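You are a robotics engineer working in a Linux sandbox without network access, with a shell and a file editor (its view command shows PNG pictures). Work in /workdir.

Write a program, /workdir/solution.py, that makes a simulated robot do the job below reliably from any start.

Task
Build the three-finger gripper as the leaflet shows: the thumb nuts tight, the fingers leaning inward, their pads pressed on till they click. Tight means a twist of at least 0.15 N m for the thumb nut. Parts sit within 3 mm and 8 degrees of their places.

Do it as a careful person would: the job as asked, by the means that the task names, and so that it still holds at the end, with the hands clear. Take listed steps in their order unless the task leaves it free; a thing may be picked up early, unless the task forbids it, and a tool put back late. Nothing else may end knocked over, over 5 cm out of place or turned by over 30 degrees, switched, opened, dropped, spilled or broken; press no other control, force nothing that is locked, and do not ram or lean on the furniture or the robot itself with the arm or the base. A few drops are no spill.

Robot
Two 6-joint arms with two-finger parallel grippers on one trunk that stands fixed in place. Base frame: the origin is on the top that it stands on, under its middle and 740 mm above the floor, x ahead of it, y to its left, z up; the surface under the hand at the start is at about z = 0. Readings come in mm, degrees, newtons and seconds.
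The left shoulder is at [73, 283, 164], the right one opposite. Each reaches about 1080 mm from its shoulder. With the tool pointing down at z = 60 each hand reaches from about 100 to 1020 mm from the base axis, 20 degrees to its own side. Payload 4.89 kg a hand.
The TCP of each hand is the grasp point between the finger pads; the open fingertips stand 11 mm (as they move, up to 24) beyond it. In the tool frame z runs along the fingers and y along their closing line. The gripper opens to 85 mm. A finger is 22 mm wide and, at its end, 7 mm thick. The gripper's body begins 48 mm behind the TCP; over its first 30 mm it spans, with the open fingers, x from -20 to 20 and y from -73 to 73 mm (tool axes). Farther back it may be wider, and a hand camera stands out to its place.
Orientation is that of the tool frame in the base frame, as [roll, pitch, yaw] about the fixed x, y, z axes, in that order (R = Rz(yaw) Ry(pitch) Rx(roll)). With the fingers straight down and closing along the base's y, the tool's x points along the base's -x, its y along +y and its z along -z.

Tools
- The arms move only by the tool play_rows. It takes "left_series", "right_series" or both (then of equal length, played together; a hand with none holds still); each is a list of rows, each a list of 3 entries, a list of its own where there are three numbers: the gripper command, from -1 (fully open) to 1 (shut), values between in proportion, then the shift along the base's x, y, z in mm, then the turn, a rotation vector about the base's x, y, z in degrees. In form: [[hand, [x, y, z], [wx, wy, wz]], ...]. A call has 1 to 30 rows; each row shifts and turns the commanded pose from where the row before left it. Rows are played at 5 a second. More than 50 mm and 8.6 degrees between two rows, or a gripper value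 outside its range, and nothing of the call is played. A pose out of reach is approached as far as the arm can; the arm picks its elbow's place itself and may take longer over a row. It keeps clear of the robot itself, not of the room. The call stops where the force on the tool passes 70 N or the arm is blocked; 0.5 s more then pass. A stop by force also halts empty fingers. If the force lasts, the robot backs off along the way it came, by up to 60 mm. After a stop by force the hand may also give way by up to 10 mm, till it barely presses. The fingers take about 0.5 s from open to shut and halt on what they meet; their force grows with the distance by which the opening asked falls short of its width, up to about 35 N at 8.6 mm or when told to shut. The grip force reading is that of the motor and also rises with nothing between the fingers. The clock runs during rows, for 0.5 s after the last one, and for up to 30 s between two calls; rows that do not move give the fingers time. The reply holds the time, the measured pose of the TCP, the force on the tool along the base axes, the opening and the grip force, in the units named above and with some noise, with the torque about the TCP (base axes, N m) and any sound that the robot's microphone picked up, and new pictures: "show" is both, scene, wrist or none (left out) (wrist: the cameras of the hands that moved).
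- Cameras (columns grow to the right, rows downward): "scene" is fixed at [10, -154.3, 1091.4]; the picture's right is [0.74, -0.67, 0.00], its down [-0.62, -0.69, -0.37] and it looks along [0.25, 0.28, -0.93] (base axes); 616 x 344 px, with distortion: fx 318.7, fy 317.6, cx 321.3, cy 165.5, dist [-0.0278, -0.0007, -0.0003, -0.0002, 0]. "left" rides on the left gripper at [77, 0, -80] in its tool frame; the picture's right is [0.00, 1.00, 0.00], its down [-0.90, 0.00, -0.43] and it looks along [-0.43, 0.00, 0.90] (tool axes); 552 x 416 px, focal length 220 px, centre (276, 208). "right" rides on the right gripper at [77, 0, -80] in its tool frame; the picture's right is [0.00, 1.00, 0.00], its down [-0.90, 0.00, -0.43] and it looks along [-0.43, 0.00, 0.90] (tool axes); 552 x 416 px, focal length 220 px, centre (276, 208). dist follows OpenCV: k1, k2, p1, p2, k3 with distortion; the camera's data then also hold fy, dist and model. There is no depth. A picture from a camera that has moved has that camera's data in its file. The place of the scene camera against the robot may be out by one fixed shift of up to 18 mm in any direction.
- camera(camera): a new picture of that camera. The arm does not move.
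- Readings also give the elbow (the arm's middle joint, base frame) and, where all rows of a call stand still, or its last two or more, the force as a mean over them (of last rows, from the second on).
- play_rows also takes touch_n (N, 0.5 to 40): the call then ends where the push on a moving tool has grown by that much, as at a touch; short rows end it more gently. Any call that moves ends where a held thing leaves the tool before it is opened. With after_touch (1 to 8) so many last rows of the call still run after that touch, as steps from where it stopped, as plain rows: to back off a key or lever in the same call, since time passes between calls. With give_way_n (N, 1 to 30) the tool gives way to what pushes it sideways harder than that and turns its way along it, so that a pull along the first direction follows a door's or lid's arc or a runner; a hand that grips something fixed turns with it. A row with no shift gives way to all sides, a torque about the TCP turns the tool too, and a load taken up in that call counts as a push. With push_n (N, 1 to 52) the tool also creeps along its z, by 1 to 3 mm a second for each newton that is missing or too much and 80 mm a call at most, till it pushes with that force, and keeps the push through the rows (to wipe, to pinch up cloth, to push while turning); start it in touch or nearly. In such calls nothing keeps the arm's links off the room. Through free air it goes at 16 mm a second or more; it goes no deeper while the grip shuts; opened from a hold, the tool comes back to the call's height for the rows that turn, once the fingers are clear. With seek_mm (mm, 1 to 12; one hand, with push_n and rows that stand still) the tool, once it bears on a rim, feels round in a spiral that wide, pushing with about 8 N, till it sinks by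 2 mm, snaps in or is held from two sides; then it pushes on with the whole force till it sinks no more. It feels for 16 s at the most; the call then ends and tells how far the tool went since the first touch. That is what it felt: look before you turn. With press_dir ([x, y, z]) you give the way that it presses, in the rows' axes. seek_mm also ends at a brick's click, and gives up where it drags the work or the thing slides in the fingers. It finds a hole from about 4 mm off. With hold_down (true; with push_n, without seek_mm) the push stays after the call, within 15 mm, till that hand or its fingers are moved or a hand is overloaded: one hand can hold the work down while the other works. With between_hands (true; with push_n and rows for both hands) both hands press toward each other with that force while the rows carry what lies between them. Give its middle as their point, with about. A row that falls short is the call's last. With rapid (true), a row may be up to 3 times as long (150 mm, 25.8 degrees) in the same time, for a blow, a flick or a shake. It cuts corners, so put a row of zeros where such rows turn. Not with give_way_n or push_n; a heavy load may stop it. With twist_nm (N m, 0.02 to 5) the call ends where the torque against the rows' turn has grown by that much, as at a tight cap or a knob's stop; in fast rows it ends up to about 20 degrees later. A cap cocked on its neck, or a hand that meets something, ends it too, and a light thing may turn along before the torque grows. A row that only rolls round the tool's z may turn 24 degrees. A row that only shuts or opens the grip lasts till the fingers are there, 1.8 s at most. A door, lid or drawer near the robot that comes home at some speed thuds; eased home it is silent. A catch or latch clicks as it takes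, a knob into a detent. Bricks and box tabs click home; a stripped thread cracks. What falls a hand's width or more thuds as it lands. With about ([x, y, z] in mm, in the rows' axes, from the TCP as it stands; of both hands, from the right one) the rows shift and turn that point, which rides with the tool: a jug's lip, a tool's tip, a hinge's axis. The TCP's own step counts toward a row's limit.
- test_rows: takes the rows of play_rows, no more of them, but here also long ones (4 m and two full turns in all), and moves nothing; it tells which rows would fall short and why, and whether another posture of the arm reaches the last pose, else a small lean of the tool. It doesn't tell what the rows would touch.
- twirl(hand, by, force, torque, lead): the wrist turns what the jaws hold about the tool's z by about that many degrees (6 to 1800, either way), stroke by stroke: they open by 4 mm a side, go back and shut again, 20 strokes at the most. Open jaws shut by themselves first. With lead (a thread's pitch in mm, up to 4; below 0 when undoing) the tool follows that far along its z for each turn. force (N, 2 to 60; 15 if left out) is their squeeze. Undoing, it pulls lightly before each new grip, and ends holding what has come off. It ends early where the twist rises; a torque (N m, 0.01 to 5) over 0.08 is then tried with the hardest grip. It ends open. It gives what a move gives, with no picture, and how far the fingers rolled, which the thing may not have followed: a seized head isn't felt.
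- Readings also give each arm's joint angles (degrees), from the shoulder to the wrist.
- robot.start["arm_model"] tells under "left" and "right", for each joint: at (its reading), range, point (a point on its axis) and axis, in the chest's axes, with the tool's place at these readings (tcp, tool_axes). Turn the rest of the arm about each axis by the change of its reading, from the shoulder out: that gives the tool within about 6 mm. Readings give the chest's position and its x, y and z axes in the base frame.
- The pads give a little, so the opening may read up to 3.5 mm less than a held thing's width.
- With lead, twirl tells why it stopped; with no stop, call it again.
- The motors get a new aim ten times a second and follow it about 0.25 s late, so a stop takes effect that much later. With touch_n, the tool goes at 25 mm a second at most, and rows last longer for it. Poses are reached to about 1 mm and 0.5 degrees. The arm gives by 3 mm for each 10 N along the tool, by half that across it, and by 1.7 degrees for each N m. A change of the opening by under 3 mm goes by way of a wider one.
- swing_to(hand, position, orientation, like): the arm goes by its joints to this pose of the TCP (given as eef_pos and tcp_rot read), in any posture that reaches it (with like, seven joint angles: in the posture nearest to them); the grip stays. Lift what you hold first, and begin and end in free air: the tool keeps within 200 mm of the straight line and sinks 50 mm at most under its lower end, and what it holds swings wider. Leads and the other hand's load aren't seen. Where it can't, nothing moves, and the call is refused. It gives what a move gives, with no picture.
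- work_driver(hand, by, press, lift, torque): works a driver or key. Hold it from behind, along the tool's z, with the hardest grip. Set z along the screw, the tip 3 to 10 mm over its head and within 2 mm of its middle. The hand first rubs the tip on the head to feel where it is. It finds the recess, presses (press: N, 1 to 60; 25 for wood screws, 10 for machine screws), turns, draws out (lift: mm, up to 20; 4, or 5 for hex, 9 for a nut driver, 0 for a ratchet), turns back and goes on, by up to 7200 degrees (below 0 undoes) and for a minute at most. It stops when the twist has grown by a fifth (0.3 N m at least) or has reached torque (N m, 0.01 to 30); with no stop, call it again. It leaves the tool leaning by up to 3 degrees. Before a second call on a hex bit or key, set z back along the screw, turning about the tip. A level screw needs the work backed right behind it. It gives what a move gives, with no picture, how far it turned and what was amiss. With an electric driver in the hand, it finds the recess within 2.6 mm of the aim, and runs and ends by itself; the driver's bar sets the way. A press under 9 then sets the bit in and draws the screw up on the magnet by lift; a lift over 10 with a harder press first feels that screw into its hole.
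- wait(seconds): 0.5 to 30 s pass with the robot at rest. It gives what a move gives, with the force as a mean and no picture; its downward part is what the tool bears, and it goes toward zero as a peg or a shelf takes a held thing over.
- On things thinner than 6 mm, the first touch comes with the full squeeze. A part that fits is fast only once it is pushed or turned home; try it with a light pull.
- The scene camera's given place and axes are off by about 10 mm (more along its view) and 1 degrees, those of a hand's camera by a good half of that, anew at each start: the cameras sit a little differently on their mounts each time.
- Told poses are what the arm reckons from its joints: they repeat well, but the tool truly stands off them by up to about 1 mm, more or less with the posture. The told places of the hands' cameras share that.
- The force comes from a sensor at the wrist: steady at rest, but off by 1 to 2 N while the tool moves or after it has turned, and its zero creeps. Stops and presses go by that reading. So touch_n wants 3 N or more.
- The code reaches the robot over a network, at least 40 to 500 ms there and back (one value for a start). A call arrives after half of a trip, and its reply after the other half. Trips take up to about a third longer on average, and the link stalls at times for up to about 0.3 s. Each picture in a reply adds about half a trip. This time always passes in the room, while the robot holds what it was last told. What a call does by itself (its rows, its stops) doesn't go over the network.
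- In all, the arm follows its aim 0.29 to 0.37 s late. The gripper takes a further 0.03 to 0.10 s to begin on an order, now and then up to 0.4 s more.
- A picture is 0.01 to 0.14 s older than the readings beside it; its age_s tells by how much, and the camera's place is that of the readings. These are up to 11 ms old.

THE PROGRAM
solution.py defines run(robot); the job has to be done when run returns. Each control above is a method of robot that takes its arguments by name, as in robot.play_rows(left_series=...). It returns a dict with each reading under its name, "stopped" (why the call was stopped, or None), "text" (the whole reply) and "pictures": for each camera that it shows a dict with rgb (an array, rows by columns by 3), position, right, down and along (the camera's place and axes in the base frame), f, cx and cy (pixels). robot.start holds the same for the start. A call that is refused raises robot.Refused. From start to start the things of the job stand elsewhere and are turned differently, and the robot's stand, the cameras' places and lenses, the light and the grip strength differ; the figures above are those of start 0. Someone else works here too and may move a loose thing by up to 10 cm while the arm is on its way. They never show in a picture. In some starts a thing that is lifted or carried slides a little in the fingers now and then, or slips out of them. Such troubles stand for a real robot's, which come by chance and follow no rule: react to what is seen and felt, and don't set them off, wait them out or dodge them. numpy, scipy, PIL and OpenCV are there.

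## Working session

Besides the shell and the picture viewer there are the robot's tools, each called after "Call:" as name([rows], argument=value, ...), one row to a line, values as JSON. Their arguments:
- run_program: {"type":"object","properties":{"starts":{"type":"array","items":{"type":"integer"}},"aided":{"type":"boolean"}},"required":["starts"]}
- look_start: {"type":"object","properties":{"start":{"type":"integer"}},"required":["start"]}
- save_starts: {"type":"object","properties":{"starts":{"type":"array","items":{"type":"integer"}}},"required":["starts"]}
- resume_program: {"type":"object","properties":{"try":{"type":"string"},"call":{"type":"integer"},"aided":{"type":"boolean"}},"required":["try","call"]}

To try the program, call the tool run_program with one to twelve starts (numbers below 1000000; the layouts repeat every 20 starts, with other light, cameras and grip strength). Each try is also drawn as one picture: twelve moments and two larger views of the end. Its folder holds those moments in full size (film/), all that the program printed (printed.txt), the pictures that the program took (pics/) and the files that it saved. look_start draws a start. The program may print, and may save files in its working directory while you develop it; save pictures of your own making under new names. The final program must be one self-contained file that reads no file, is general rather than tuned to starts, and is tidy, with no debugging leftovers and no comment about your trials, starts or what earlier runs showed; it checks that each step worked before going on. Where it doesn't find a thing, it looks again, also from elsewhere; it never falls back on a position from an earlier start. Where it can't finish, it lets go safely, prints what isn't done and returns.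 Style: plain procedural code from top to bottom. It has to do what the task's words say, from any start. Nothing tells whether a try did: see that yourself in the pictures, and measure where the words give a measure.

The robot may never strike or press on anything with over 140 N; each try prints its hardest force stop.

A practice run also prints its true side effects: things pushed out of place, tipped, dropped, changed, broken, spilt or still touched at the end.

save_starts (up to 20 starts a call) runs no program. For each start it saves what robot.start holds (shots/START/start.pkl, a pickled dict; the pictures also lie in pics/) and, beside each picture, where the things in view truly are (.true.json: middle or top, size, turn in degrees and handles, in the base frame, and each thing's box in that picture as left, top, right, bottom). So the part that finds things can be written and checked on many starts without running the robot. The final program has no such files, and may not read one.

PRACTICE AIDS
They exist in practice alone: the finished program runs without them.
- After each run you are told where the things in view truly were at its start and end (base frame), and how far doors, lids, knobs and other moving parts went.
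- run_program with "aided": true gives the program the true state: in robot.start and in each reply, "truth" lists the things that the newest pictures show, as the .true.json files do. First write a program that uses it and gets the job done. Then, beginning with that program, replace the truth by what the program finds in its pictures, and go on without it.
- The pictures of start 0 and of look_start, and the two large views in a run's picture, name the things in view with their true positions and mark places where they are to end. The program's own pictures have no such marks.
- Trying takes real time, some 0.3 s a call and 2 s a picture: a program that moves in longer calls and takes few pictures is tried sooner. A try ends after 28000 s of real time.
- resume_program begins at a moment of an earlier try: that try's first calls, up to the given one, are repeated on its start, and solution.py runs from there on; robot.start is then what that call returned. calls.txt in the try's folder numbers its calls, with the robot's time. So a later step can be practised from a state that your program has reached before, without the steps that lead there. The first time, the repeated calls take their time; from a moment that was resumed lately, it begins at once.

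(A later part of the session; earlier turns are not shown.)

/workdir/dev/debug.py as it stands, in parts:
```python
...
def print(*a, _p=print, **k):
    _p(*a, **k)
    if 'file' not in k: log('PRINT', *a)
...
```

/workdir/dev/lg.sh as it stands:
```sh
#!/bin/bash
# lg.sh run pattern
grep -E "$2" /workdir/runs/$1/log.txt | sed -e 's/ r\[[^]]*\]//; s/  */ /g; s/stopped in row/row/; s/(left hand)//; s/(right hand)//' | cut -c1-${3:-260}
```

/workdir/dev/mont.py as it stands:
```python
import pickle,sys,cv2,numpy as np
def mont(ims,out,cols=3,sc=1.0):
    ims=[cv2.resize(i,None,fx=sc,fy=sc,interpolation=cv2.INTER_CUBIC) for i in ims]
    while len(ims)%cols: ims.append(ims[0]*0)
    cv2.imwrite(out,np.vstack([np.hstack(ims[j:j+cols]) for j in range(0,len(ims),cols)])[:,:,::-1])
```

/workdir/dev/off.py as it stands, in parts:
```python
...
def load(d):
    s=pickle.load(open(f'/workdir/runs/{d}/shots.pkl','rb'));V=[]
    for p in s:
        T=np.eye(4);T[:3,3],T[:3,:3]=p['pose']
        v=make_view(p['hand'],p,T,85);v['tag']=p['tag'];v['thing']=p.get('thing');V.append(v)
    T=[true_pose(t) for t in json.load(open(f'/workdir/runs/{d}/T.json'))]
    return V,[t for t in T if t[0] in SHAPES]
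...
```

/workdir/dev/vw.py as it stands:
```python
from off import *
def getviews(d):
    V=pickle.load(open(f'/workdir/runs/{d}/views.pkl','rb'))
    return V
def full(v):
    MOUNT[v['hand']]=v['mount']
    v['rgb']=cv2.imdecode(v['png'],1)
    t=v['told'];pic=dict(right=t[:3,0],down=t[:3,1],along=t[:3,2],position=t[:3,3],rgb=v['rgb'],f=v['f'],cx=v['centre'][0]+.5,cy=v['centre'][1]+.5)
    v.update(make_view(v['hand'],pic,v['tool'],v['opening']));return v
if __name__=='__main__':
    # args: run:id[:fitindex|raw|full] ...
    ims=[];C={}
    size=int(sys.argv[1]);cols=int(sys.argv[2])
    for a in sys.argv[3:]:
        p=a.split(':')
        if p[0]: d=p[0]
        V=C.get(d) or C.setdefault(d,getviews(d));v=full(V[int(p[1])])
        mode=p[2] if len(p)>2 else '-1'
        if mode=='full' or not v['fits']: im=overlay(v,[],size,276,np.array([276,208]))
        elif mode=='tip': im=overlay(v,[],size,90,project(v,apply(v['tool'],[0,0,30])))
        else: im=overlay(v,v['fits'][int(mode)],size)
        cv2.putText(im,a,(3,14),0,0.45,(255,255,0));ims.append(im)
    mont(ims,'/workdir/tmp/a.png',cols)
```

```bash
cd /workdir; for s in 0 1 4; do echo "--- $s"; dev/lg.sh 017_start$s '====|JOB|confirm|PRINT|SEARCH' 200 | head -70 | tail -42; done
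```

```text
--- 0
 SEARCH [('plate', array([ 311.3 , -179.72, -0. , 0. , 0. , 49.99]), np.float64(0.87)), ('nut', array([ 338.12, -370.67, 0. , 0. , 0. , 0. ]), np.float64(0.84)), ('nut', array([ 391.56, -219.59, 0. , 
 JOB jaw left False [152.16 283.27 -0. 0. 0. -27.25] [295.66 -42.8 -11.18 5.82 29.43]
 confirm jaw 1 [-1.07 1.5 0. 0. 0. -1.69] 0.1
PRINT Trying again: the jaw is not where it was.
 SEARCH [('plate', array([ 311.3 , -179.72, -0. , 0. , 0. , 49.99]), np.float64(0.87)), ('nut', array([ 338.12, -370.67, 0. , 0. , 0. , 0. ]), np.float64(0.84)), ('nut', array([ 391.56, -219.59, 0. , 
 JOB jaw left False [153.25 285. -0. 0. 0. -28.61] [296.15 -43.04 -12.26 6.37 29.32]
 confirm jaw 1 [-1.04 -0.24 0. 0. 0. -0.05] 0.1
PRINT Trying again: the jaw is not where it was.
 SEARCH [('plate', array([ 311.3 , -179.72, -0. , 0. , 0. , 49.99]), np.float64(0.87)), ('nut', array([ 338.12, -370.67, 0. , 0. , 0. , 0. ]), np.float64(0.84)), ('nut', array([ 391.56, -219.59, 0. , 
 JOB jaw left False [153.13 285.14 -0. 0. 0. -27.57] [295.31 -42.56 -11.78 6.13 29.37]
 confirm jaw 1 [-0.44 -0.6 0. 0. 0. -1.4 ] 0.03
PRINT Trying again: the jaw is not where it was.
 SEARCH [('plate', array([ 311.3 , -179.72, -0. , 0. , 0. , 49.99]), np.float64(0.87)), ('nut', array([ 338.12, -370.67, 0. , 0. , 0. , 0. ]), np.float64(0.84)), ('nut', array([ 391.56, -219.59, 0. , 
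 JOB jaw left False [152.87 285.19 -0. 0. 0. -28.18] [295.47 -42.86 -12.07 6.27 29.34]
 confirm jaw 1 [-0.62 -0.28 0. 0. 0. -0.23] 0.09
PRINT Trying again: the jaw is not where it was.
 SEARCH [('plate', array([ 311.3 , -179.72, -0. , 0. , 0. , 49.99]), np.float64(0.87)), ('nut', array([ 338.12, -370.67, 0. , 0. , 0. , 0. ]), np.float64(0.84)), ('nut', array([ 391.56, -219.59, 0. , 
 JOB jaw left False [152.9 285.07 0. 0. 0. -28.47] [295.76 -43.01 -12.19 6.33 29.32]
 confirm jaw 1 [-0.7 -0.19 0. 0. 0. 0.15] 0.08
PRINT Trying again: the jaw is not where it was.
 SEARCH [('plate', array([ 311.3 , -179.72, -0. , 0. , 0. , 49.99]), np.float64(0.87)), ('nut', array([ 338.12, -370.67, 0. , 0. , 0. , 0. ]), np.float64(0.84)), ('nut', array([ 391.56, -219.59, 0. , 
 JOB jaw left False [152.57 285.19 0. 0. 0. -27.14] [294.6 -42.42 -11.55 6.01 29.39]
 confirm jaw 1 [-0.28 0.12 0. 0. 0. -0.88] 0.11
PRINT Trying again: the jaw is not where it was.
 SEARCH [('plate', array([ 311.3 , -179.72, -0. , 0. , 0. , 49.99]), np.float64(0.87)), ('nut', array([ 338.12, -370.67, 0. , 0. , 0. , 0. ]), np.float64(0.84)), ('nut', array([ 391.56, -219.59, 0. , 
 JOB jaw left False [152.93 285.16 -0. 0. 0. -28.54] [295.76 -43.02 -12.24 6.36 29.32]
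 confirm jaw 1 [-0.46 -0.07 0. 0. 0. -0.71] 0.06
PRINT Trying again: the jaw is not where it was.
 SEARCH [('plate', array([ 311.3 , -179.72, -0. , 0. , 0. , 49.99]), np.float64(0.87)), ('nut', array([ 338.12, -370.67, 0. , 0. , 0. , 0. ]), np.float64(0.84)), ('nut', array([ 391.56, -219.59, 0. , 
 JOB jaw left False [153.03 285.18 0. 0. 0. -29.07] [296.14 -43.25 -12.51 6.5 29.29]
 confirm jaw 1 [-0.51 -0.34 0. 0. 0. -0.03] 0.12
PRINT Trying again: the jaw is not where it was.
 SEARCH [('plate', array([ 311.3 , -179.72, -0. , 0. , 0. , 49.99]), np.float64(0.87)), ('nut', array([ 338.12, -370.67, 0. , 0. , 0. , 0. ]), np.float64(0.84)), ('nut', array([ 391.56, -219.59, 0. , 
 JOB jaw left False [152.98 285.16 -0. 0. 0. -28.23] [295.61 -42.87 -12.1 6.29 29.33]
 confirm jaw 1 [-0.55 -0.58 0. 0. 0. 0.62] 0.09
PRINT Trying again: the jaw is not where it was.
 SEARCH [('plate', array([ 311.3 , -179.72, -0. , 0. , 0. , 49.99]), np.float64(0.87)), ('nut', array([ 338.12, -370.67, 0. , 0. , 0. , 0. ]), np.float64(0.84)), ('nut', array([ 391.56, -219.59, 0. , 
 JOB jaw left False [152.58 284.94 -0. 0. 0. -26.98] [294.66 -42.38 -11.43 5.94 29.41]
 confirm jaw 1 [-0.92 0.33 0. 0. 0. -1.65] 0.07
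PRINT Trying again: the jaw is not where it was.
 SEARCH [('plate', array([ 311.3 , -179.72, -0. , 0. , 0. , 49.99]), np.float64(0.87)), ('nut', array([ 338.12, -370.67, 0. , 0. , 0. , 0. ]), np.float64(0.84)), ('nut', array([ 391.56, -219.59, 0. , 
 JOB jaw left False [153.08 285.3 -0. 0. 0. -28.87] [295.97 -43.13 -12.44 6.46 29.3 ]
--- 1
 SEARCH [('plate', array([ 463.68, -174.81, -0. , 0. , 0. , 28.05]), np.float64(0.87)), ('nut', array([ 368.03, -354.82, 0. , 0. , 0. , 0. ]), np.float64(0.86)), ('nut', array([ 431.86, -268.39, 0. , 
 JOB jaw left False [ 218.54 347.32 -0. -0. -0. -166.99] [280.26 -9.3 -6.02 3.14 29.83]
 confirm jaw 1 [-0.43 0.01 0. 0. 0. -0.35] 0.19
PRINT Trying again: the jaw is not where it was.
 SEARCH [('plate', array([ 463.77, -174.81, -0. , 0. , 0. , 28.07]), np.float64(0.87)), ('nut', array([ 431.98, -268.43, 0. , 0. , 0. , 0. ]), np.float64(0.85)), ('nut', array([ 368.11, -354.77, 0. , 
 JOB jaw left False [ 218.99 347.45 -0. -0. -0. -166.88] [280.59 -9.22 -5.95 3.11 29.84]
 confirm jaw 1 [-0.04 -0.34 0. 0. 0. -0.42] 0.13
PRINT Trying again: the jaw is not where it was.
 SEARCH [('plate', array([ 463.7 , -174.77, -0. , 0. , 0. , 28.1 ]), np.float64(0.88)), ('nut', array([ 368.04, -354.75, 0. , 0. , 0. , 0. ]), np.float64(0.85)), ('nut', array([ 431.92, -268.52, 0. , 
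 JOB jaw left False [ 218.74 347.44 -0. -0. -0. -167.53] [280.88 -9.49 -6.31 3.3 29.82]
 confirm jaw 1 [0.03 0.2 0. 0. 0. 1.57] 0.1
PRINT Trying again: the jaw is not where it was.
 SEARCH [('plate', array([ 463.71, -174.7 , -0. , 0. , 0. , 28.14]), np.float64(0.88)), ('nut', array([ 368.01, -354.71, 0. , 0. , 0. , 0. ]), np.float64(0.84)), ('nut', array([ 431.84, -268.37, 0. , 
 JOB jaw left False [ 218.51 347.46 -0. -0. -0. -167.42] [280.55 -9.45 -6.27 3.28 29.82]
 confirm jaw 1 [-0.32 0.2 0. 0. 0. -0.15] 0.12
PRINT Trying again: the jaw is not where it was.
 SEARCH [('plate', array([ 463.69, -174.9 , -0. , 0. , 0. , 28.12]), np.float64(0.89)), ('nut', array([ 431.76, -268.41, 0. , 0. , 0. , 0. ]), np.float64(0.85)), ('nut', array([ 368.03, -354.93, 0. , 
 JOB jaw left False [ 218.96 347.72 -0. -0. -0. -167.67] [281.15 -9.48 -6.43 3.36 29.81]
 confirm jaw 1 [-0.04 0.44 0. 0. 0. 0.97] 0.13
PRINT Trying again: the jaw is not where it was.
 SEARCH [('plate', array([ 463.67, -174.75, -0. , 0. , 0. , 28.1 ]), np.float64(0.88)), ('nut', array([ 367.92, -354.82, 0. , 0. , 0. , 0. ]), np.float64(0.85)), ('nut', array([ 431.76, -268.18, -0. ,
 JOB jaw left False [ 218.48 347.34 -0. -0. -0. -167.27] [280.43 -9.42 -6.17 3.22 29.83]
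 confirm jaw 1 [-0.32 0.32 0. 0. 0. 1.74] 0.13
PRINT Trying again: the jaw is not where it was.
 SEARCH [('plate', array([ 463.53, -174.83, -0. , 0. , 0. , 28.19]), np.float64(0.87)), ('nut', array([ 431.74, -268.4 , 0. , 0. , 0. , 0. ]), np.float64(0.87)), ('nut', array([ 367.96, -354.83, 0. , 
 JOB jaw left False [ 218.56 347.66 -0. -0. -0. -167.54] [280.66 -9.46 -6.37 3.33 29.81]
 confirm jaw 1 [-0.29 0.05 0. 0. 0. -0.45] 0.14
PRINT Trying again: the jaw is not where it was.
 SEARCH [('plate', array([ 463.57, -174.81, -0. , 0. , 0. , 28.1 ]), np.float64(0.88)), ('nut', array([ 367.96, -354.81, 0. , 0. , 0. , 0. ]), np.float64(0.86)), ('nut', array([ 431.74, -268.45, 0. , 
 JOB jaw left False [ 218.68 347.53 -0. -0. -0. -167.16] [280.5 -9.32 -6.14 3.21 29.83]
 confirm jaw 1 [-0.47 0.33 0. 0. 0. -0.37] 0.12
PRINT Trying again: the jaw is not where it was.
 SEARCH [('plate', array([ 463.74, -174.72, -0. , 0. , 0. , 28.04]), np.float64(0.88)), ('nut', array([ 368. , -354.62, 0. , 0. , 0. , 0. ]), np.float64(0.85)), ('nut', array([ 431.75, -268.25, 0. , 0
 JOB jaw left False [ 218.56 347.28 -0. -0. -0. -167.46] [280.67 -9.5 -6.25 3.27 29.82]
 confirm jaw 1 [-0.41 0.14 0. 0. 0. 1.74] 0.11
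PRINT Trying again: the jaw is not where it was.
 SEARCH [('plate', array([ 463.64, -174.74, -0. , 0. , 0. , 28.12]), np.float64(0.88)), ('nut', array([ 367.93, -354.61, 0. , 0. , 0. , 0. ]), np.float64(0.85)), ('nut', array([ 431.79, -268.31, -0. ,
 JOB jaw left False [ 218.66 347.5 -0. -0. -0. -167.06] [280.41 -9.29 -6.08 3.18 29.83]
 confirm jaw 1 [-0.34 -0.11 0. 0. 0. -0.39] 0.07
PRINT Trying again: the jaw is not where it was.
 SEARCH [('plate', array([ 463.8 , -174.89, -0. , 0. , 0. , 28.11]), np.float64(0.88)), ('nut', array([ 431.9 , -268.45, 0. , 0. , 0. , 0. ]), np.float64(0.85)), ('nut', array([ 368. , -354.97, 0. , 0
 JOB jaw left False [ 218.83 347.73 -0. -0. -0. -167.39] [280.81 -9.37 -6.29 3.29 29.82]
--- 4
 confirm jaw 1 [1. 1.54 0. 0. 0. 0.83] 0.56
 confirm jaw 2 [-0.27 -0.33 0. 0. 0. -0.39] 0.72
==== 6jaw call 219 wall 428
 JOB jaw left False [ 259.41 428.48 -0. -0. -0. -144.47] [308.17 14.83 -4.87 2.55 29.89]
 confirm jaw 1 [-0.25 0.13 0. 0. 0. 1.43] 0.19
PRINT Trying again: the jaw is not where it was.
 SEARCH [('finger', array([189.07, 233.92, 0. , 0. , 0. , 91.82]), np.float64(0.85)), ('nut', array([ 221.71, -308.2 , 0. , 0. , 0. , -0. ]), np.float64(0.85)), ('nut', array([ 511.75, -235.58, 0. , 0
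 JOB jaw left False [ 259.98 428.41 0. -0. -0. -143.85] [308.24 15.02 -4.43 2.32 29.91]
 confirm jaw 1 [ 0.13 -0.2 0. 0. 0. 1.48] 0.11
PRINT Trying again: the jaw is not where it was.
 SEARCH [('finger', array([189.07, 233.92, 0. , 0. , 0. , 91.82]), np.float64(0.85)), ('nut', array([ 221.71, -308.2 , 0. , 0. , 0. , -0. ]), np.float64(0.85)), ('nut', array([ 511.75, -235.58, 0. , 0
 JOB jaw left False [ 259.99 428.53 -0. -0. -0. -144.54] [308.79 14.79 -4.84 2.53 29.89]
 confirm jaw 1 [ 0.41 -0.48 0. 0. 0. 0.33] 0.36
PRINT Trying again: the jaw is not where it was.
 SEARCH [('finger', array([189.07, 233.92, 0. , 0. , 0. , 91.82]), np.float64(0.85)), ('nut', array([ 221.71, -308.2 , 0. , 0. , 0. , -0. ]), np.float64(0.85)), ('nut', array([ 511.75, -235.58, 0. , 0
 JOB jaw left False [ 260.11 428.56 -0. -0. -0. -144.79] [309.1 14.7 -4.97 2.6 29.89]
 confirm jaw 1 [0.4 0.03 0. 0. 0. 1.62] 0.19
PRINT Trying again: the jaw is not where it was.
 SEARCH [('finger', array([189.07, 233.92, 0. , 0. , 0. , 91.82]), np.float64(0.85)), ('nut', array([ 221.71, -308.2 , 0. , 0. , 0. , -0. ]), np.float64(0.85)), ('nut', array([ 511.75, -235.58, 0. , 0
 JOB jaw left False [ 259.81 428.55 -0. -0. -0. -144.45] [308.56 14.83 -4.82 2.52 29.89]
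 confirm jaw 1 [ 0.06 -0.23 0. 0. 0. -1.06] 0.21
PRINT Trying again: the jaw is not where it was.
 SEARCH [('finger', array([189.07, 233.92, 0. , 0. , 0. , 91.82]), np.float64(0.85)), ('nut', array([ 221.71, -308.2 , 0. , 0. , 0. , -0. ]), np.float64(0.85)), ('nut', array([ 511.75, -235.58, 0. , 0
 JOB jaw left False [ 260.01 428.34 -0. -0. -0. -143.55] [308.02 15.11 -4.25 2.22 29.92]
 confirm jaw 1 [ 0.32 -0.79 0. 0. 0. -2.19] 0.2
PRINT Trying again: the jaw is not where it was.
 SEARCH [('finger', array([189.07, 233.92, 0. , 0. , 0. , 91.82]), np.float64(0.85)), ('nut', array([ 221.71, -308.2 , 0. , 0. , 0. , -0. ]), np.float64(0.85)), ('nut', array([ 511.75, -235.58, 0. , 0
 JOB jaw left False [ 260. 428.57 0. -0. -0. -144.32] [308.65 14.87 -4.72 2.47 29.9 ]
 confirm jaw 1 [0.22 0.2 0. 0. 0. 0.72] 0.17
PRINT Trying again: the jaw is not where it was.
 SEARCH [('finger', array([189.07, 233.92, 0. , 0. , 0. , 91.82]), np.float64(0.85)), ('nut', array([ 221.71, -308.2 , 0. , 0. , 0. , -0. ]), np.float64(0.85)), ('nut', array([ 511.75, -235.58, 0. , 0
 JOB jaw left False [ 259.99 428.55 -0. -0. -0. -144.13] [308.49 14.94 -4.61 2.41 29.9 ]
 confirm jaw 1 [ 0.42 0.07 0. 0. 0. -0.33] 0.23
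PRINT Trying again: the jaw is not where it was.
 SEARCH [('finger', array([189.07, 233.92, 0. , 0. , 0. , 91.82]), np.float64(0.85)), ('nut', array([ 221.71, -308.2 , 0. , 0. , 0. , -0. ]), np.float64(0.85)), ('nut', array([ 511.75, -235.58, 0. , 0
 JOB jaw left False [ 259.87 428.59 -0. -0. -0. -144.51] [308.67 14.81 -4.85 2.54 29.89]
 confirm jaw 1 [-0.21 -0.69 0. 0. 0. 0.41] 0.25
PRINT Trying again: the jaw is not where it was.
 SEARCH [('finger', array([189.07, 233.92, 0. , 0. , 0. , 91.82]), np.float64(0.85)), ('nut', array([ 221.71, -308.2 , 0. , 0. , 0. , -0. ]), np.float64(0.85)), ('nut', array([ 511.75, -235.58, 0. , 0
 JOB jaw left False [ 259.93 428.51 0. -0. -0. -144.23] [308.5 14.9 -4.67 2.44 29.9 ]
 confirm jaw 1 [-0.01 -0.52 0. 0. 0. -1.68] 0.25
PRINT Trying again: the jaw is not where it was.
```

```bash
cd /workdir; dev/lg.sh 017_start0 '.' 160 | grep -B6 -m2 'not where' | cut -c1-160 | tail -16; dev/lg.sh 017_start4 'pic|not where' | tail -6;  dev/lg.sh 017_start1 'pic|not where' | tail -6; dev/lg.sh 017_start0 'pic|not where' | tail -6; cat dev/off.py
```

```text
 #235 pic 51 right
 #236 t=465.2 play right 15 p[400.0, -500.1, 370.4] F[-0.7, -0.6, -0.6] T[0.09, -0.09, -0.01] w85.3 f0.1
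 JOB jaw left True [133.51 137.1 -0. 0. 0. 85. ] [283.17 -74.78 -48.24 0. 0. ]
 #239 t=470.7 play left 20 p[134.1, 146.2, 110.6] F[-2.1, 1.7, 2.8] T[-0.23, -0.34, 0.01] w85.3 f0.1
 #240 pic 52 left
 confirm jaw 1 [0.91 0.49 0. 0. 0. 0.32] 0.45
PRINT Trying again: the jaw is not where it was.
--
 #259 test right right hand would fall short: row 8, 9, 10 (row 8: the arm would meet the other arm; short by 253.0 mm and 0.0 degrees; no clear posture reaches
 #260 test left left hand would fall short: row 7, 8 (row 7: the arm would meet the robot's body; short by 41.0 mm and 0.0 degrees; another posture of the arm r
 JOB jaw left False [152.16 283.27 -0. 0. 0. -27.25] [295.66 -42.8 -11.18 5.82 29.43]
 #263 t=510.9 play left 17 p[200.0, 258.8, 103.8] F[-6.4, 6.3, 9.5] T[-1.03, -1.46, 0.23] w85.3 f0.0
 #264 pic 55 left
 confirm jaw 1 [-1.07 1.5 0. 0. 0. -1.69] 0.1
PRINT Trying again: the jaw is not where it was.
 #447 pic 79 left
PRINT Trying again: the jaw is not where it was.
 #459 pic 80 left
 #461 pic 81 left
 #469 pic 82 left
PRINT Trying again: the jaw is not where it was.
 #750 pic 193 right
 #753 pic 194 right
 #756 pic 195 right
 #759 pic 196 right
 #767 pic 197 left
PRINT Trying again: the jaw is not where it was.
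 #435 pic 82 left
PRINT Trying again: the jaw is not where it was.
 #445 pic 83 left
 #447 pic 84 left
 #454 pic 85 left
PRINT Trying again: the jaw is not where it was.
# offline helpers
import glob,json,pickle,sys,time
sys.path.insert(0,'/workdir/dev')
from mont import mont
for _f in sorted(glob.glob('/workdir/src/*.py')): exec(compile(open(_f).read(),_f,'exec'))
np.set_printoptions(precision=2,suppress=True,linewidth=200)
def true_pose(t):
    n=t['name'].split()[-1]; P=shift(t['centre'][0],t['centre'][1],t['foot_top_z'][0])@turn(z=t['yaw'])
    return n,P@{'housing':shift(-16.3,1.8)@turn(z=-30),'plate':shift(0,-9.7)@turn(z=-30),'jaw':turn(z=-90),'finger':turn(z=90)@shift(-5.5)}.get(n,np.eye(4))
def load(d):
    s=pickle.load(open(f'/workdir/runs/{d}/shots.pkl','rb'));V=[]
    for p in s:
        T=np.eye(4);T[:3,3],T[:3,:3]=p['pose']
        v=make_view(p['hand'],p,T,85);v['tag']=p['tag'];v['thing']=p.get('thing');V.append(v)
    T=[true_pose(t) for t in json.load(open(f'/workdir/runs/{d}/T.json'))]
    return V,[t for t in T if t[0] in SHAPES]
def overlay(v,items,size=300,r=None,c=None):
    us=[project(v,apply(P,outline(k,apply(inverse(P),camera(v)[:3,3]))[:,:3])) for k,P in items]
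    u=np.vstack(us) if us else np.zeros((0,2))
    if c is None: c=(u.min(0)+u.max(0))/2
    r=r or (u.max(0)-u.min(0)).max()/2+10;sc=size/2/r
    M=np.array([[sc,0,size/2-sc*c[0]],[0,sc,size/2-sc*c[1]]])
    im=(255*(v['rgb']/255.)**.7).astype(np.uint8); m=in_sight(v); im[(m==0)&(cv2.dilate(m,np.ones((3,3)))>0)]=(255,255,0)
    im=cv2.warpAffine(im,M,(size,size),flags=cv2.INTER_CUBIC)
    for a in u: cv2.circle(im,tuple(np.round(M@[*a,1]).astype(int).tolist()),1 if size>250 else 0,(255,0,0),-1)
    return im
def vec(M): return np.r_[M[:3,3],turn_of(M)]
STARTS=[0,3,5,7,9,11,12,18]
```

```bash
cd /workdir/dev; cat > cv.py <<'E'
from vw import *
PAL=np.array([[0,120,0],[200,200,200],[0,0,0],[200,180,0],[255,100,0],[0,0,255],[255,0,255]],np.uint8)
ims=[];C={}
for a in sys.argv[1:]:
    p=a.split(':')
    if p[0]: d=p[0]
    V=C.get(d) or C.setdefault(d,getviews(d));v=full(V[int(p[1])])
    ims+= [cv2.resize(v['rgb'],(400,300)),cv2.resize(PAL[v['colours']],(400,300),interpolation=0)]
mont(ims,'/workdir/tmp/a.png',4)
E
python3 cv.py 017_start0:52 :55 017_start4:79 017_start1:197
```

```text
(no output)
```

View /workdir/tmp/a.png

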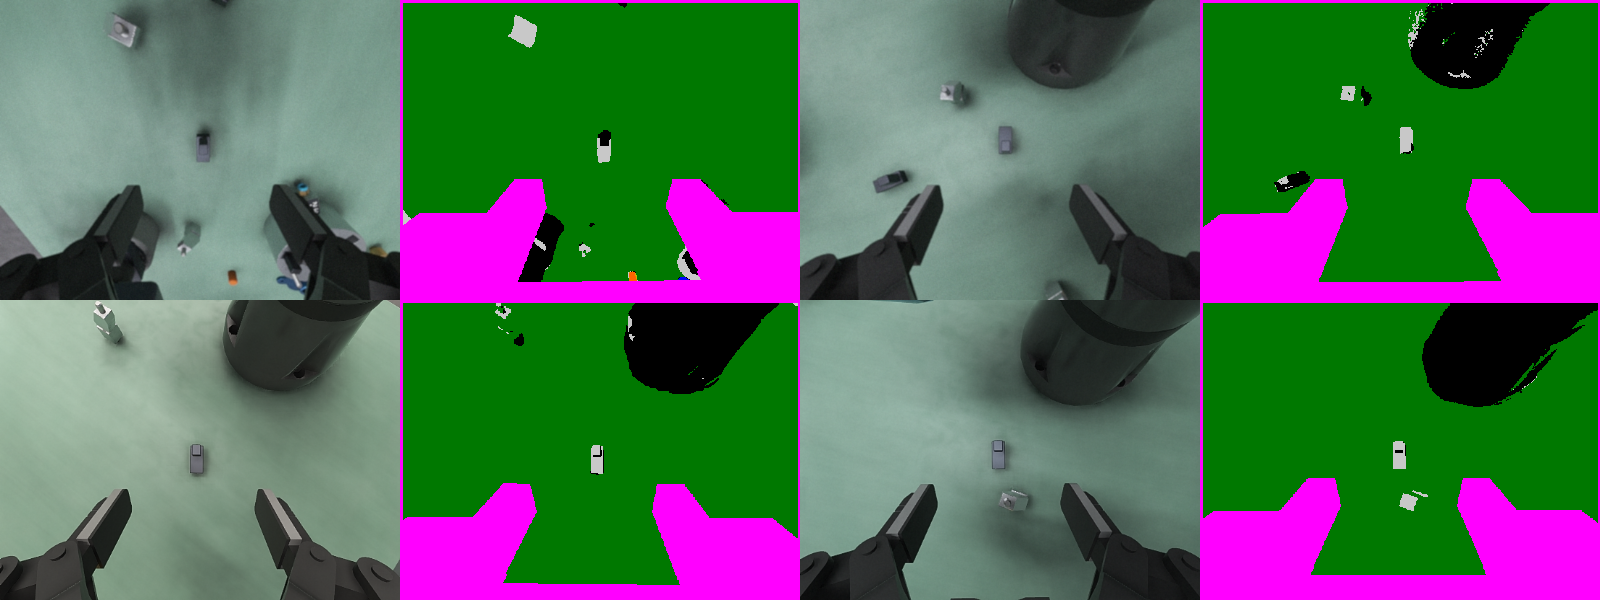

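```bash
cd /workdir; dev/lg.sh 017_start2 '====|JOB|PRINT|test' 210 | grep -A26 '5jaw' | cut -c1-200; echo; dev/lg.sh 017_start18 '.' 210 | grep -A22 '2piston' | cut -c1-220; dev/lg.sh 017_start2 '^(left|right)'; dev/lg.sh 017_start18 '^(left|right)'
```

```text
==== 5jaw call 493 wall 437
 #498 test left left hand would fall short: row 12, 13, 14, 15 (row 12: the arm would meet the other arm; short by 92.0 mm and 14.0 degrees; no clear posture reaches the last pose from h
 JOB jaw right False [267.28 -13.66 -0. 0. 0. 149.92] [456.81 64.19 -77.35 0. 0. ]
 #518 test left left hand would fall short: row 12, 13, 14, 15 (row 12: the arm would meet the other arm; short by 89.0 mm and 6.0 degrees; no clear posture reaches the last pose from he
 #520 test left left hand would fall short: row 12, 13, 14, 15 (row 12: the arm would meet the other arm; short by 90.0 mm and 6.0 degrees; no clear posture reaches the last pose from he
 JOB jaw right False [ 332.15 -8.76 0. -0. -0. -150. ] [484.6 57.03 -11.1 0. 0. ]
 #540 test left left hand would fall short: row 12, 13, 14, 15 (row 12: the arm would meet the other arm; short by 89.0 mm and 6.0 degrees; no clear posture reaches the last pose from he
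 #542 test left left hand would fall short: row 12, 13, 14, 15 (row 12: the arm would meet the other arm; short by 90.0 mm and 6.0 degrees; no clear posture reaches the last pose from he
 JOB jaw right False [ 332.15 -8.76 0. -0. -0. -150. ] [484.6 57.03 -11.1 0. 0. ]
 #562 test left left hand would fall short: row 12, 13, 14, 15 (row 12: the arm would meet the other arm; short by 89.0 mm and 6.0 degrees; no clear posture reaches the last pose from he
 #564 test left left hand would fall short: row 12, 13, 14, 15 (row 12: the arm would meet the other arm; short by 90.0 mm and 6.0 degrees; no clear posture reaches the last pose from he
 JOB jaw right False [ 332.15 -8.76 0. -0. -0. -150. ] [484.6 57.03 -11.1 0. 0. ]
 #584 test left left hand would fall short: row 12, 13, 14, 15 (row 12: the arm would meet the other arm; short by 89.0 mm and 6.0 degrees; no clear posture reaches the last pose from he
 #586 test left left hand would fall short: row 12, 13, 14, 15 (row 12: the arm would meet the other arm; short by 89.0 mm and 6.0 degrees; no clear posture reaches the last pose from he
 JOB jaw right False [ 332.15 -8.76 0. -0. -0. -150. ] [484.6 57.03 -11.1 0. 0. ]
 #606 test left left hand would fall short: row 12, 13, 14, 15 (row 12: the arm would meet the other arm; short by 89.0 mm and 6.0 degrees; no clear posture reaches the last pose from he
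 #608 test left left hand would fall short: row 12, 13, 14, 15 (row 12: the arm would meet the other arm; short by 90.0 mm and 6.0 degrees; no clear posture reaches the last pose from he
 JOB jaw right False [ 332.15 -8.76 0. -0. -0. -150. ] [484.6 57.03 -11.1 0. 0. ]
 #628 test left left hand would fall short: row 12, 13, 14, 15 (row 12: the arm would meet the other arm; short by 89.0 mm and 6.0 degrees; no clear posture reaches the last pose from he
 #630 test left left hand would fall short: row 12, 13, 14, 15 (row 12: the arm would meet the other arm; short by 89.0 mm and 6.0 degrees; no clear posture reaches the last pose from he
 JOB jaw right False [ 332.15 -8.76 0. -0. -0. -150. ] [484.6 57.03 -11.1 0. 0. ]
 #650 test left left hand would fall short: row 12, 13, 14, 15 (row 12: the arm would meet the other arm; short by 89.0 mm and 6.0 degrees; no clear posture reaches the last pose from he
 #652 test left left hand would fall short: row 12, 13, 14, 15 (row 12: the arm would meet the other arm; short by 89.0 mm and 6.0 degrees; no clear posture reaches the last pose from he
 JOB jaw right False [ 332.15 -8.76 0. -0. -0. -150. ] [484.6 57.03 -11.1 0. 0. ]
 #672 test left left hand would fall short: row 12, 13, 14, 15 (row 12: the arm would meet the other arm; short by 89.0 mm and 6.0 degrees; no clear posture reaches the last pose from he
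 #674 test left left hand would fall short: row 12, 13, 14, 15 (row 12: the arm would meet the other arm; short by 90.0 mm and 6.0 degrees; no clear posture reaches the last pose from he
 JOB jaw right False [ 332.15 -8.76 0. -0. -0. -150. ] [484.6 57.03 -11.1 0. 0. ]

==== 2piston call 101 wall 227
 #102 t=200.5 play left 29 p[79.8, -148.1, 153.0] F[-0.4, 0.8, -1.3] T[-0.11, -0.05, -0.01] w85.2 f0.0 left hand out of reach, approached as far as the arm can: row 1 (row 1: the arm would meet the other arm; s
PRINT Trying again: the left hand did not get to its aim (out of reach).
 #103 t=201.9 play left 29 p[79.8, -148.1, 152.8] F[-0.4, 0.9, -0.9] T[-0.13, -0.05, -0.01] w85.2 f0.2 left hand out of reach, approached as far as the arm can: row 1 (row 1: the arm would meet the other arm; s
PRINT Trying again: the left hand did not get to its aim (out of reach).
 #104 t=203.4 play left 29 p[79.8, -148.1, 152.8] F[-0.7, 0.8, -0.8] T[-0.11, -0.08, -0.02] w85.2 f0.0 left hand out of reach, approached as far as the arm can: row 1 (row 1: the arm would meet the other arm; s
PRINT Trying again: the left hand did not get to its aim (out of reach).
 #105 t=204.8 play left 29 p[79.8, -148.1, 152.8] F[-0.5, 0.7, -0.7] T[-0.11, -0.06, -0.01] w85.2 f0.1 left hand out of reach, approached as far as the arm can: row 1 (row 1: the arm would meet the other arm; s
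PRINT Trying again: the left hand did not get to its aim (out of reach).
 #106 t=206.1 play left 29 p[79.8, -148.1, 152.8] F[-0.3, 1.1, -0.7] T[-0.15, -0.03, -0.01] w85.2 f0.0 left hand out of reach, approached as far as the arm can: row 1 (row 1: the arm would meet the other arm; s
PRINT Trying again: the left hand did not get to its aim (out of reach).
 #107 t=207.4 play left 29 p[79.8, -148.1, 152.8] F[-0.4, 1.1, -0.7] T[-0.15, -0.04, -0.01] w85.2 f0.1 left hand out of reach, approached as far as the arm can: row 1 (row 1: the arm would meet the other arm; s
PRINT Trying again: the left hand did not get to its aim (out of reach).
 #108 t=208.7 play left 29 p[79.8, -148.1, 152.8] F[-0.2, 0.8, -0.5] T[-0.12, -0.02, -0.01] w85.2 f0.0 left hand out of reach, approached as far as the arm can: row 1 (row 1: the arm would meet the other arm; s
PRINT Trying again: the left hand did not get to its aim (out of reach).
 #109 t=210.0 play left 29 p[79.8, -148.1, 152.8] F[-0.1, 0.9, -1.0] T[-0.14, -0.01, 0.0] w85.2 f0.0 left hand out of reach, approached as far as the arm can: row 1 (row 1: the arm would meet the other arm; sho
PRINT Trying again: the left hand did not get to its aim (out of reach).
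 #110 t=211.4 play left 29 p[79.8, -148.1, 152.8] F[-0.2, 0.5, -0.6] T[-0.08, -0.02, -0.01] w85.2 f0.0 left hand out of reach, approached as far as the arm can: row 1 (row 1: the arm would meet the other arm; s
PRINT Trying again: the left hand did not get to its aim (out of reach).
 #111 t=212.9 play left 29 p[79.8, -148.1, 152.8] F[-0.1, 0.6, -0.9] T[-0.09, -0.01, 0.0] w85.2 f0.1 left hand out of reach, approached as far as the arm can: row 1 (row 1: the arm would meet the other arm; sho
PRINT Trying again: the left hand did not get to its aim (out of reach).
 #112 t=214.2 play left 29 p[79.8, -148.1, 152.8] F[-0.1, 0.6, -0.4] T[-0.08, 0.0, 0.0] w85.2 f0.1 left hand out of reach, approached as far as the arm can: row 1 (row 1: the arm would meet the other arm; short
PRINT Trying again: the left hand did not get to its aim (out of reach).
left [-7.53 -6.07 -3.26 0.54 -0.5 -0.02] [ 140.52 -202.29 0. 0. 0. 9.31]
right [-1.69 -3.98 2.33 -0.57 0.16 0.08] [ 141.76 -202.15 -0. 0. 0. 9.49]
left [ 2.04 -3.38 5.12 0.16 0.09 -0.05] [ 80.01 -148.13 -0. 0. 0. 92.82]
right [-2.92 -1.22 -4.15 0.29 -0.15 -0.1 ] [ 79.73 -147.77 0. 0. 0. 93.16]
```

```bash
cd /workdir; python3 - <<'E'
import json,glob,pickle
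import numpy as np
for s in range(20):
    fs=glob.glob(f'shots/{s}/pics/*scene.true.json')
    if not fs: print(s,'none');continue
    T=json.load(open(fs[0]))
    T=T if isinstance(T,list) else T.get('things',T)
    print(s,[(t['name'].split()[-1],[round(x) for x in t['centre'][:2]]) for t in T if 'housing' in t['name']])
st=pickle.load(open('shots/0/start.pkl','rb'))
print(st['arm_model']['left']); print(st['arm_model']['right'])
E
```

```text
0 [('housing', [265, -2])]
1 [('housing', [327, 25])]
2 [('housing', [155, -193])]
3 [('housing', [376, -71])]
4 [('housing', [341, -107])]
5 [('housing', [286, 44])]
6 [('housing', [483, -59])]
7 [('housing', [327, -39])]
8 [('housing', [397, -52])]
9 [('housing', [357, -27])]
10 [('housing', [240, 43])]
11 [('housing', [257, 26])]
12 [('housing', [232, 48])]
13 []
14 [('housing', [359, -176])]
15 [('housing', [303, -85])]
16 [('housing', [175, 51])]
17 [('housing', [440, -49])]
18 []
19 [('housing', [219, -54])]
{'at': [-5.4, 6.69, 0.0, 80.82, 87.63, 90.03, -5.5], 'range': [[-170.0, 170.0], [-95.0, 112.0], [0.0, 0.0], [2.0, 164.0], [-66.0, 273.0], [-170.0, 170.0], [-175.0, 175.0]], 'point': [[60.0, 420.0, 0.0], [73.0, 282.6, 0.0], [73.0, 282.6, 0.0], [109.9, 417.7, 422.1], [499.8, 454.5, 439.2], [511.8, 328.1, 439.2], [611.5, 337.6, 339.4]], 'axis': [[0.0, 0.0, -1.0], [-0.0941, 0.9956, 0.0], [0.0, 0.0, 0.0], [-0.0941, 0.9956, 0.0], [0.0941, -0.9956, 0.0], [0.9956, 0.0941, 0.0021], [-0.002, -0.0007, 1.0]], 'slides': [False, False, False, False, False, False, False], 'tcp': [611.8, 337.7, 197.3], 'tool_axes': [[-1.0, 0.0018, -0.002], [0.0018, 1.0, 0.0007], [0.002, 0.0007, -1.0]]}
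{'at': [19.92, 11.7, 0.0, 88.63, 100.37, 89.95, 19.95], 'range': [[-170.0, 170.0], [-95.0, 112.0], [0.0, 0.0], [2.0, 164.0], [-66.0, 273.0], [-170.0, 170.0], [-175.0, 175.0]], 'point': [[60.0, -420.0, 0.0], [13.0, -290.3, 0.0], [13.0, -290.3, 0.0], [138.7, -384.1, 416.2], [501.2, -252.7, 345.9], [458.0, -133.3, 345.9], [552.0, -99.1, 246.0]], 'axis': [[0.0, 0.0, 1.0], [-0.3407, 0.9402, 0.0], [0.0, 0.0, 0.0], [-0.3407, 0.9402, 0.0], [0.3407, -0.9402, 0.0], [-0.9402, -0.3407, -0.0007], [0.0003, 0.0011, -1.0]], 'slides': [False, False, False, False, False, False, False], 'tcp': [552.1, -99.0, 103.9], 'tool_axes': [[-1.0, 0.0005, -0.0003], [0.0005, 1.0, 0.0011], [0.0003, 0.0011, -1.0]]}
```

```bash
cd /workdir; grep -E '#(9[0-9]|10[0-2]) ' runs/017_start18/log.txt | cut -c1-600 | tail -5; ls runs/017_start18 runs/017_start18/film; python3 - <<'E'
import cv2,glob,numpy as np
ims=[cv2.imread(f'/workdir/shots/{s}/pics/000_scene.png') for s in (2,13,18,16)]
f=sorted(glob.glob('/workdir/runs/017_start18/film/*'))
print(f, cv2.imread(f[-1]).shape)
ims+=[cv2.resize(cv2.imread(x),(616,344)) for x in f[-2:]]
cv2.imwrite('/workdir/tmp/a.png',np.vstack([np.hstack(ims[:2]),np.hstack(ims[2:4]),np.hstack(ims[4:])]))
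E
```

```text
  #98 t=193.1 play left 10 {'touch_n': 4} p[80.0, -148.6, 75.2] r[179.8, -0.1, 93.2] F[-0.5, 0.7, -1.7] T[-0.11, -0.06, 0.0] w43.1 f25.8
  #99 t=194.7 play left 2  p[80.0, -148.6, 75.2] r[179.8, -0.1, 93.2] F[-0.7, 0.2, -0.8] T[-0.05, -0.09, 0.0] w50.5 f0.0
  #100 t=196.9 play left 5  p[79.9, -148.2, 144.2] r[179.8, -0.1, 93.2] F[-0.3, 1.4, -1.7] T[-0.2, -0.02, 0.0] w50.5 f0.1
  #101 pic 20 left
  #102 t=200.5 play left 29  p[79.8, -148.1, 153.0] r[179.8, -0.1, 93.2] F[-0.4, 0.8, -1.3] T[-0.11, -0.05, -0.01] w85.2 f0.0 left hand out of reach, approached as far as the arm can: row 1 (row 1: the arm would meet the other arm; short by 37.0 mm and 0.0 degrees)
runs/017_start18:
calls.txt
film
film.png
log.txt
pics
printed.txt
solution.py
states.pkl
views.pkl

runs/017_start18/film:
00_0s.png
01_12s.png
02_29s.png
03_44s.png
04_56s.png
05_73s.png
06_85s.png
07_107s.png
08_124s.png
09_165s.png
10_195s.png
11_216s.png
['/workdir/runs/017_start18/film/00_0s.png', '/workdir/runs/017_start18/film/01_12s.png', '/workdir/runs/017_start18/film/02_29s.png', '/workdir/runs/017_start18/film/03_44s.png', '/workdir/runs/017_start18/film/04_56s.png', '/workdir/runs/017_start18/film/05_73s.png', '/workdir/runs/017_start18/film/06_85s.png', '/workdir/runs/017_start18/film/07_107s.png', '/workdir/runs/017_start18/film/08_124s.png', '/workdir/runs/017_start18/film/09_165s.png', '/workdir/runs/017_start18/film/10_195s.png', '/workdir/runs/017_start18/film/11_216s.png'] (400, 640, 3)
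```

View /workdir/tmp/a.png

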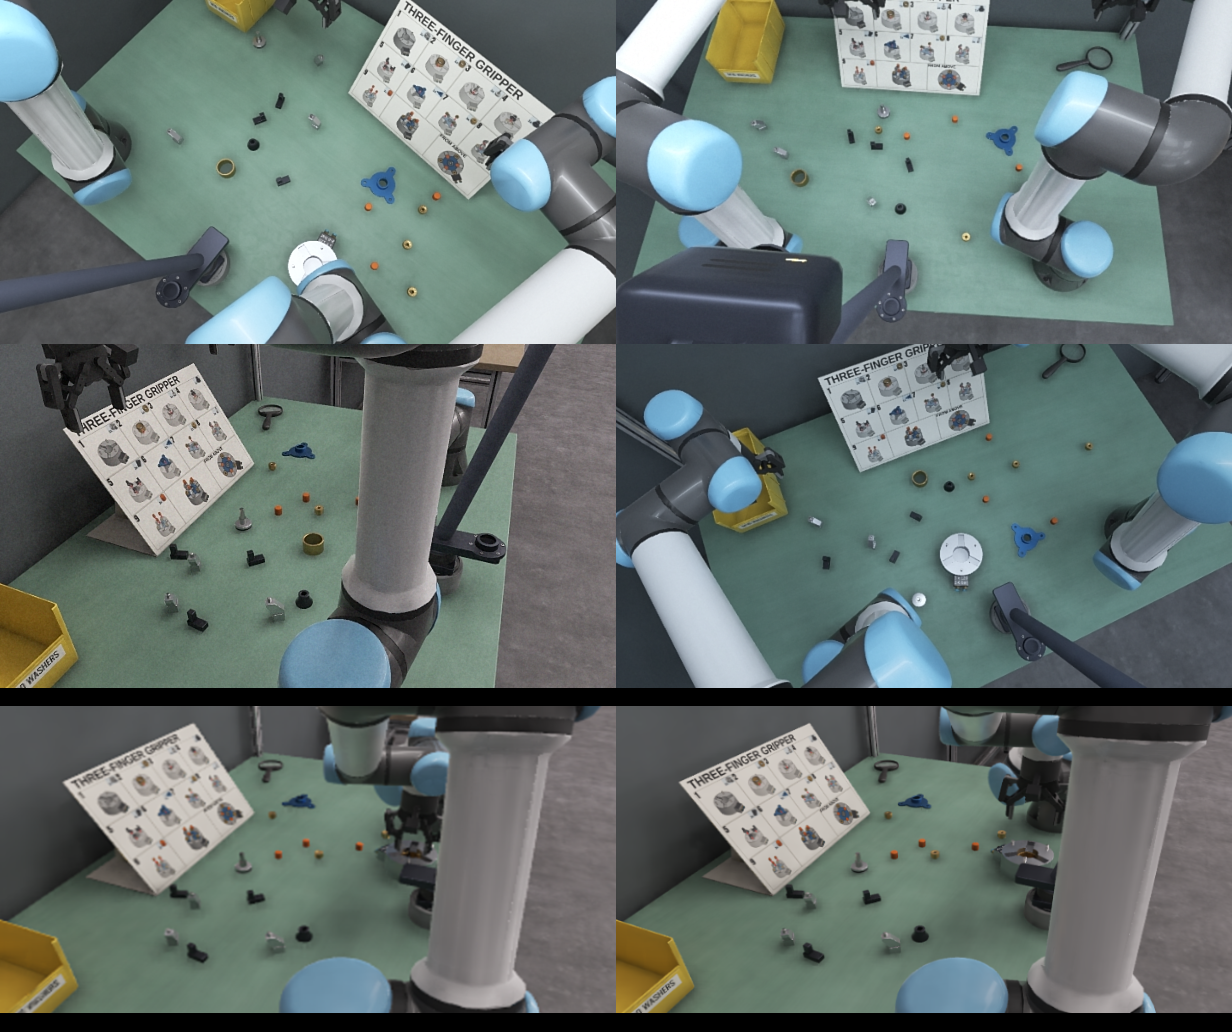

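```bash
cd /workdir; for s in 0 4; do echo "-- $s"; dev/lg.sh 017_start$s '====|held_pose|INSERT|SEEK|SEATED|left the' 150 | head -42; done; dev/lg.sh 017_start16 'SEATED|SEEK' | tr '\n' ';'; python3 - <<'E'
import pickle
for s in range(20):
    st=pickle.load(open(f'/workdir/shots/{s}/start.pkl','rb'))
    print(s,[round(x) for x in st['left_eef_pos']],[round(x) for x in st['right_eef_pos']],end='; ')
E
```

```text
-- 0
==== 1liner call 68 wall 199
 fit held_pose liner 1 [18] [-0.2 0.17 1.13 -0. -1.72 -0.05] 0.66
 fit held_pose liner 1 [18] [ 0. 0.26 0. 0. -0. 0. ] 0.56
 fit held_pose liner 1 [19] [-0.77 -0.3 1.39 -0. 0.38 0.04] 0.63
 fit held_pose liner 1 [19] [-0.01 -0.14 0. -0. -0. 0. ] 0.56
 INSERT liner [ 0.33 -0.38 -0.3 0. -0.1 0.01]
 SEATED liner 0.64 0.7
==== 2piston call 90 wall 243
 #100 t=202.8 play left 12 p[309.1, 102.6, 154.5] F[1.5, -1.5, -2.6] T[0.24, 0.22, -0.03] w0.0 f28.5 heard: thud row 9 : the held thing left the tool
PRINT Trying again: the left hand did not get to its aim (row 9 : the held thing left the tool; the commanded pose is now the measured one).
 fit held_pose piston 1 [27] [-0.33 -0.14 1.28 0. -0.23 -0. ] 0.62
 fit held_pose piston 1 [27] [ 0.18 -0.08 0. 0. -0. -0. ] 0.62
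 fit held_pose piston 1 [28] [-0.21 -0.43 -0.22 0. 1.41 -0.08] 0.69
 fit held_pose piston 1 [28] [ 0.38 -0.42 0. 0. -0. -0. ] 0.67
 INSERT piston [-0.22 0.02 -0.4 -0.2 0.1 0.21]
 SEATED piston 0.91 0.6
==== 3cone call 135 wall 305
 fit held_pose cone 1 [34] [-1.92 0.1 3.22 0. 4.15 -0.04] 0.5
 fit held_pose cone 1 [34] [ 0.09 -0.09 0. 0. -0. 0. ] 0.44
 fit held_pose cone 1 [35] [-0.56 -0.31 1.6 -0. 5.23 -0.22] 0.53
 fit held_pose cone 1 [35] [ 0.9 -0.58 -0. -0. -0. -0. ] 0.52
 INSERT cone [ 0.06 -0.51 -0. 0.1 -0.2 0.08]
 SEATED cone 2.3 0.6
==== 4jaw call 185 wall 384
 fit held_pose jaw 1 [39] [-0.67 0.04 2.94 0. -2.93 0.47] 0.74
 fit held_pose jaw 1 [39] [-0.04 -0.35 0. -0. -0. -0. ] 0.45
 fit held_pose jaw 1 [40] [-0.37 -0.06 2.36 -0. -4.13 0.49] 0.73
 fit held_pose jaw 1 [40] [ 0.83 -0.49 0. -0. -0. -0. ] 0.42
 INSERT jaw [ 0.75 -0.33 -0.3 0.2 -0.1 0.21]
 SEATED jaw 0.36 0.68
==== 5jaw call 203 wall 420
==== end call 454 wall 928
-- 4
==== 1liner call 66 wall 171
 fit held_pose liner 1 [22] [-1.77 -0.7 1.76 -0. -1.85 0.1 ] 0.75
 fit held_pose liner 1 [22] [-0.55 -0.77 0. 0. -0. 0. ] 0.6
 fit held_pose liner 1 [23] [-1.58 -0.97 1.53 0. -1.56 0.06] 0.75
 fit held_pose liner 1 [23] [-0.55 -1.01 0. 0. -0. 0. ] 0.61
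 INSERT liner [ 0.02 0.38 -6.5 -0.1 0.1 0.3 ]
 SEEK liner [ 0.2 -0.3 1.3 -0. 0.1 0.4]
 SEATED liner 1.32 0.6
==== 2piston call 112 wall 253
 #123 t=273.3 play left 14 p[445.9, 139.8, 153.6] F[0.3, 0.0, -0.2] T[0.05, 0.03, 0.01] w0.0 f33.6 row 7 : the held thing left the tool
PRINT Trying again: the left hand did not get to its aim (row 7 : the held thing left the tool; the commanded pose is now the measured one).
 fit held_pose piston 1 [31] [ 0.78 -0.25 -0.39 -0. -3.71 0.11] 0.74
 fit held_pose piston 1 [31] [ 0.06 -0.06 0. -0. -0. -0. ] 0.82
 fit held_pose piston 1 [32] [-0.34 -0.16 0.86 -0. -0.45 0.02] 0.82
 fit held_pose piston 1 [32] [-0.11 -0.07 0. -0. -0. -0. ] 0.81
 INSERT piston [-0.04 0.02 -0.1 -0. -0.3 -0.2 ]
 SEATED piston 0.16 0.74
==== 3cone call 156 wall 312
 fit held_pose cone 1 [36] [ 0.32 0.22 -0.72 0. 1.48 0. ] 0.64
 fit held_pose cone 1 [36] [-0.23 0.2 0. 0. 0. 0. ] 0.58
 fit held_pose cone 1 [37] [ 0.68 0.2 -0.71 0. 1.51 0. ] 0.56
 fit held_pose cone 1 [37] [-0.04 0.18 0. 0. 0. 0. ] 0.56
 INSERT cone [-0.11 -0.07 0.1 0.1 0.1 -0.14]
 SEATED cone 0.37 0.74
==== 4jaw call 179 wall 351
 fit held_pose jaw 1 [41] [-0.96 0.17 1.22 0. -2.01 -0.13] 0.89
 fit held_pose jaw 1 [41] [-0.26 0.15 -0. -0. 0. -0. ] 0.69
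 fit held_pose jaw 1 [42] [-1.35 0.18 1.86 -0. -1.97 -0.11] 0.93
 fit held_pose jaw 1 [42] [-0.32 0.15 0. 0. 0. 0. ] 0.66
 INSERT jaw [ 0.01 -0.06 -0.1 -0.1 0.2 -0.03]
 SEATED jaw 0.06 0.86
==== 5jaw call 200 wall 395
 fit held_pose jaw 1 [46] [-1.58 0.05 2.21 -0. -0.3 0.24] 0.89
 fit held_pose jaw 1 [46] [-0.56 0.1 0. -0. -0. 0. ] 0.68
 fit held_pose jaw 1 [47] [-0.53 -0.09 1.63 -0. -1.6 -0.49] 0.92
 fit held_pose jaw 1 [47] [ 0.38 -0.02 0. -0. -0. 0. ] 0.69
 INSERT jaw [-0.36 0.06 0. -0.1 0.1 0.24]
 SEATED jaw 0.53 0.85
==== 6jaw call 219 wall 428
==== end call 469 wall 772
 SEATED liner 0.59 0.75; SEATED piston 0.66 0.72; SEATED cone 0.57 0.69; SEATED jaw 0.24 0.86; SEATED jaw 0.3 0.84; SEATED jaw 0.4 0.87; SEATED plate 0.47 0.85; SEATED nut 0.3 0.88; SEATED nut 0.33 0.84; SEATED nut 0.4 0.91; SEEK finger [ 1.03 -0.32 -12.7 0.1 0. 0.96]; SEEK finger [ 0.37 2.12 -12.7 -0.3 0.1 1.14]; SEEK finger [ 1.16 -0.11 -12.9 0.2 -0.1 0.9 ]; SEEK finger [-4.24 -0.6 0. 0.3 0.1 0.49]; SEATED finger 0.34 0.65; SEATED finger 0.66 0.68; SEEK finger [ 0.17 -0.4 -0.1 -0.5 0.3 0.01]; SEATED finger 1.94 0.7; SEATED pad 2.55 0.74; SEATED pad 2.83 0.74; SEATED pad 2.21 0.71;0 [612, 338, 361] [552, -99, 268]; 1 [610, 252, 264] [577, -292, 327]; 2 [549, 112, 274] [456, -416, 312]; 3 [589, 172, 304] [596, -248, 310]; 4 [678, 320, 257] [495, -265, 359]; 5 [563, 450, 342] [549, -114, 346]; 6 [617, 204, 322] [655, -390, 273]; 7 [552, 103, 323] [645, -364, 272]; 8 [580, 319, 258] [536, -165, 281]; 9 [605, 250, 309] [536, -165, 270]; 10 [507, 240, 296] [657, -304, 301]; 11 [538, 535, 307] [474, -28, 356]; 12 [688, 349, 264] [545, -135, 349]; 13 [548, 122, 344] [620, -503, 294]; 14 [560, -39, 323] [478, -515, 353]; 15 [541, 263, 264] [550, -113, 266]; 16 [484, 414, 278] [552, -95, 303]; 17 [500, 255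, 296] [531, -181, 290]; 18 [522, 206, 349] [684, -418, 274]; 19 [536, 165, 257] [500, -255, 364]; 
```

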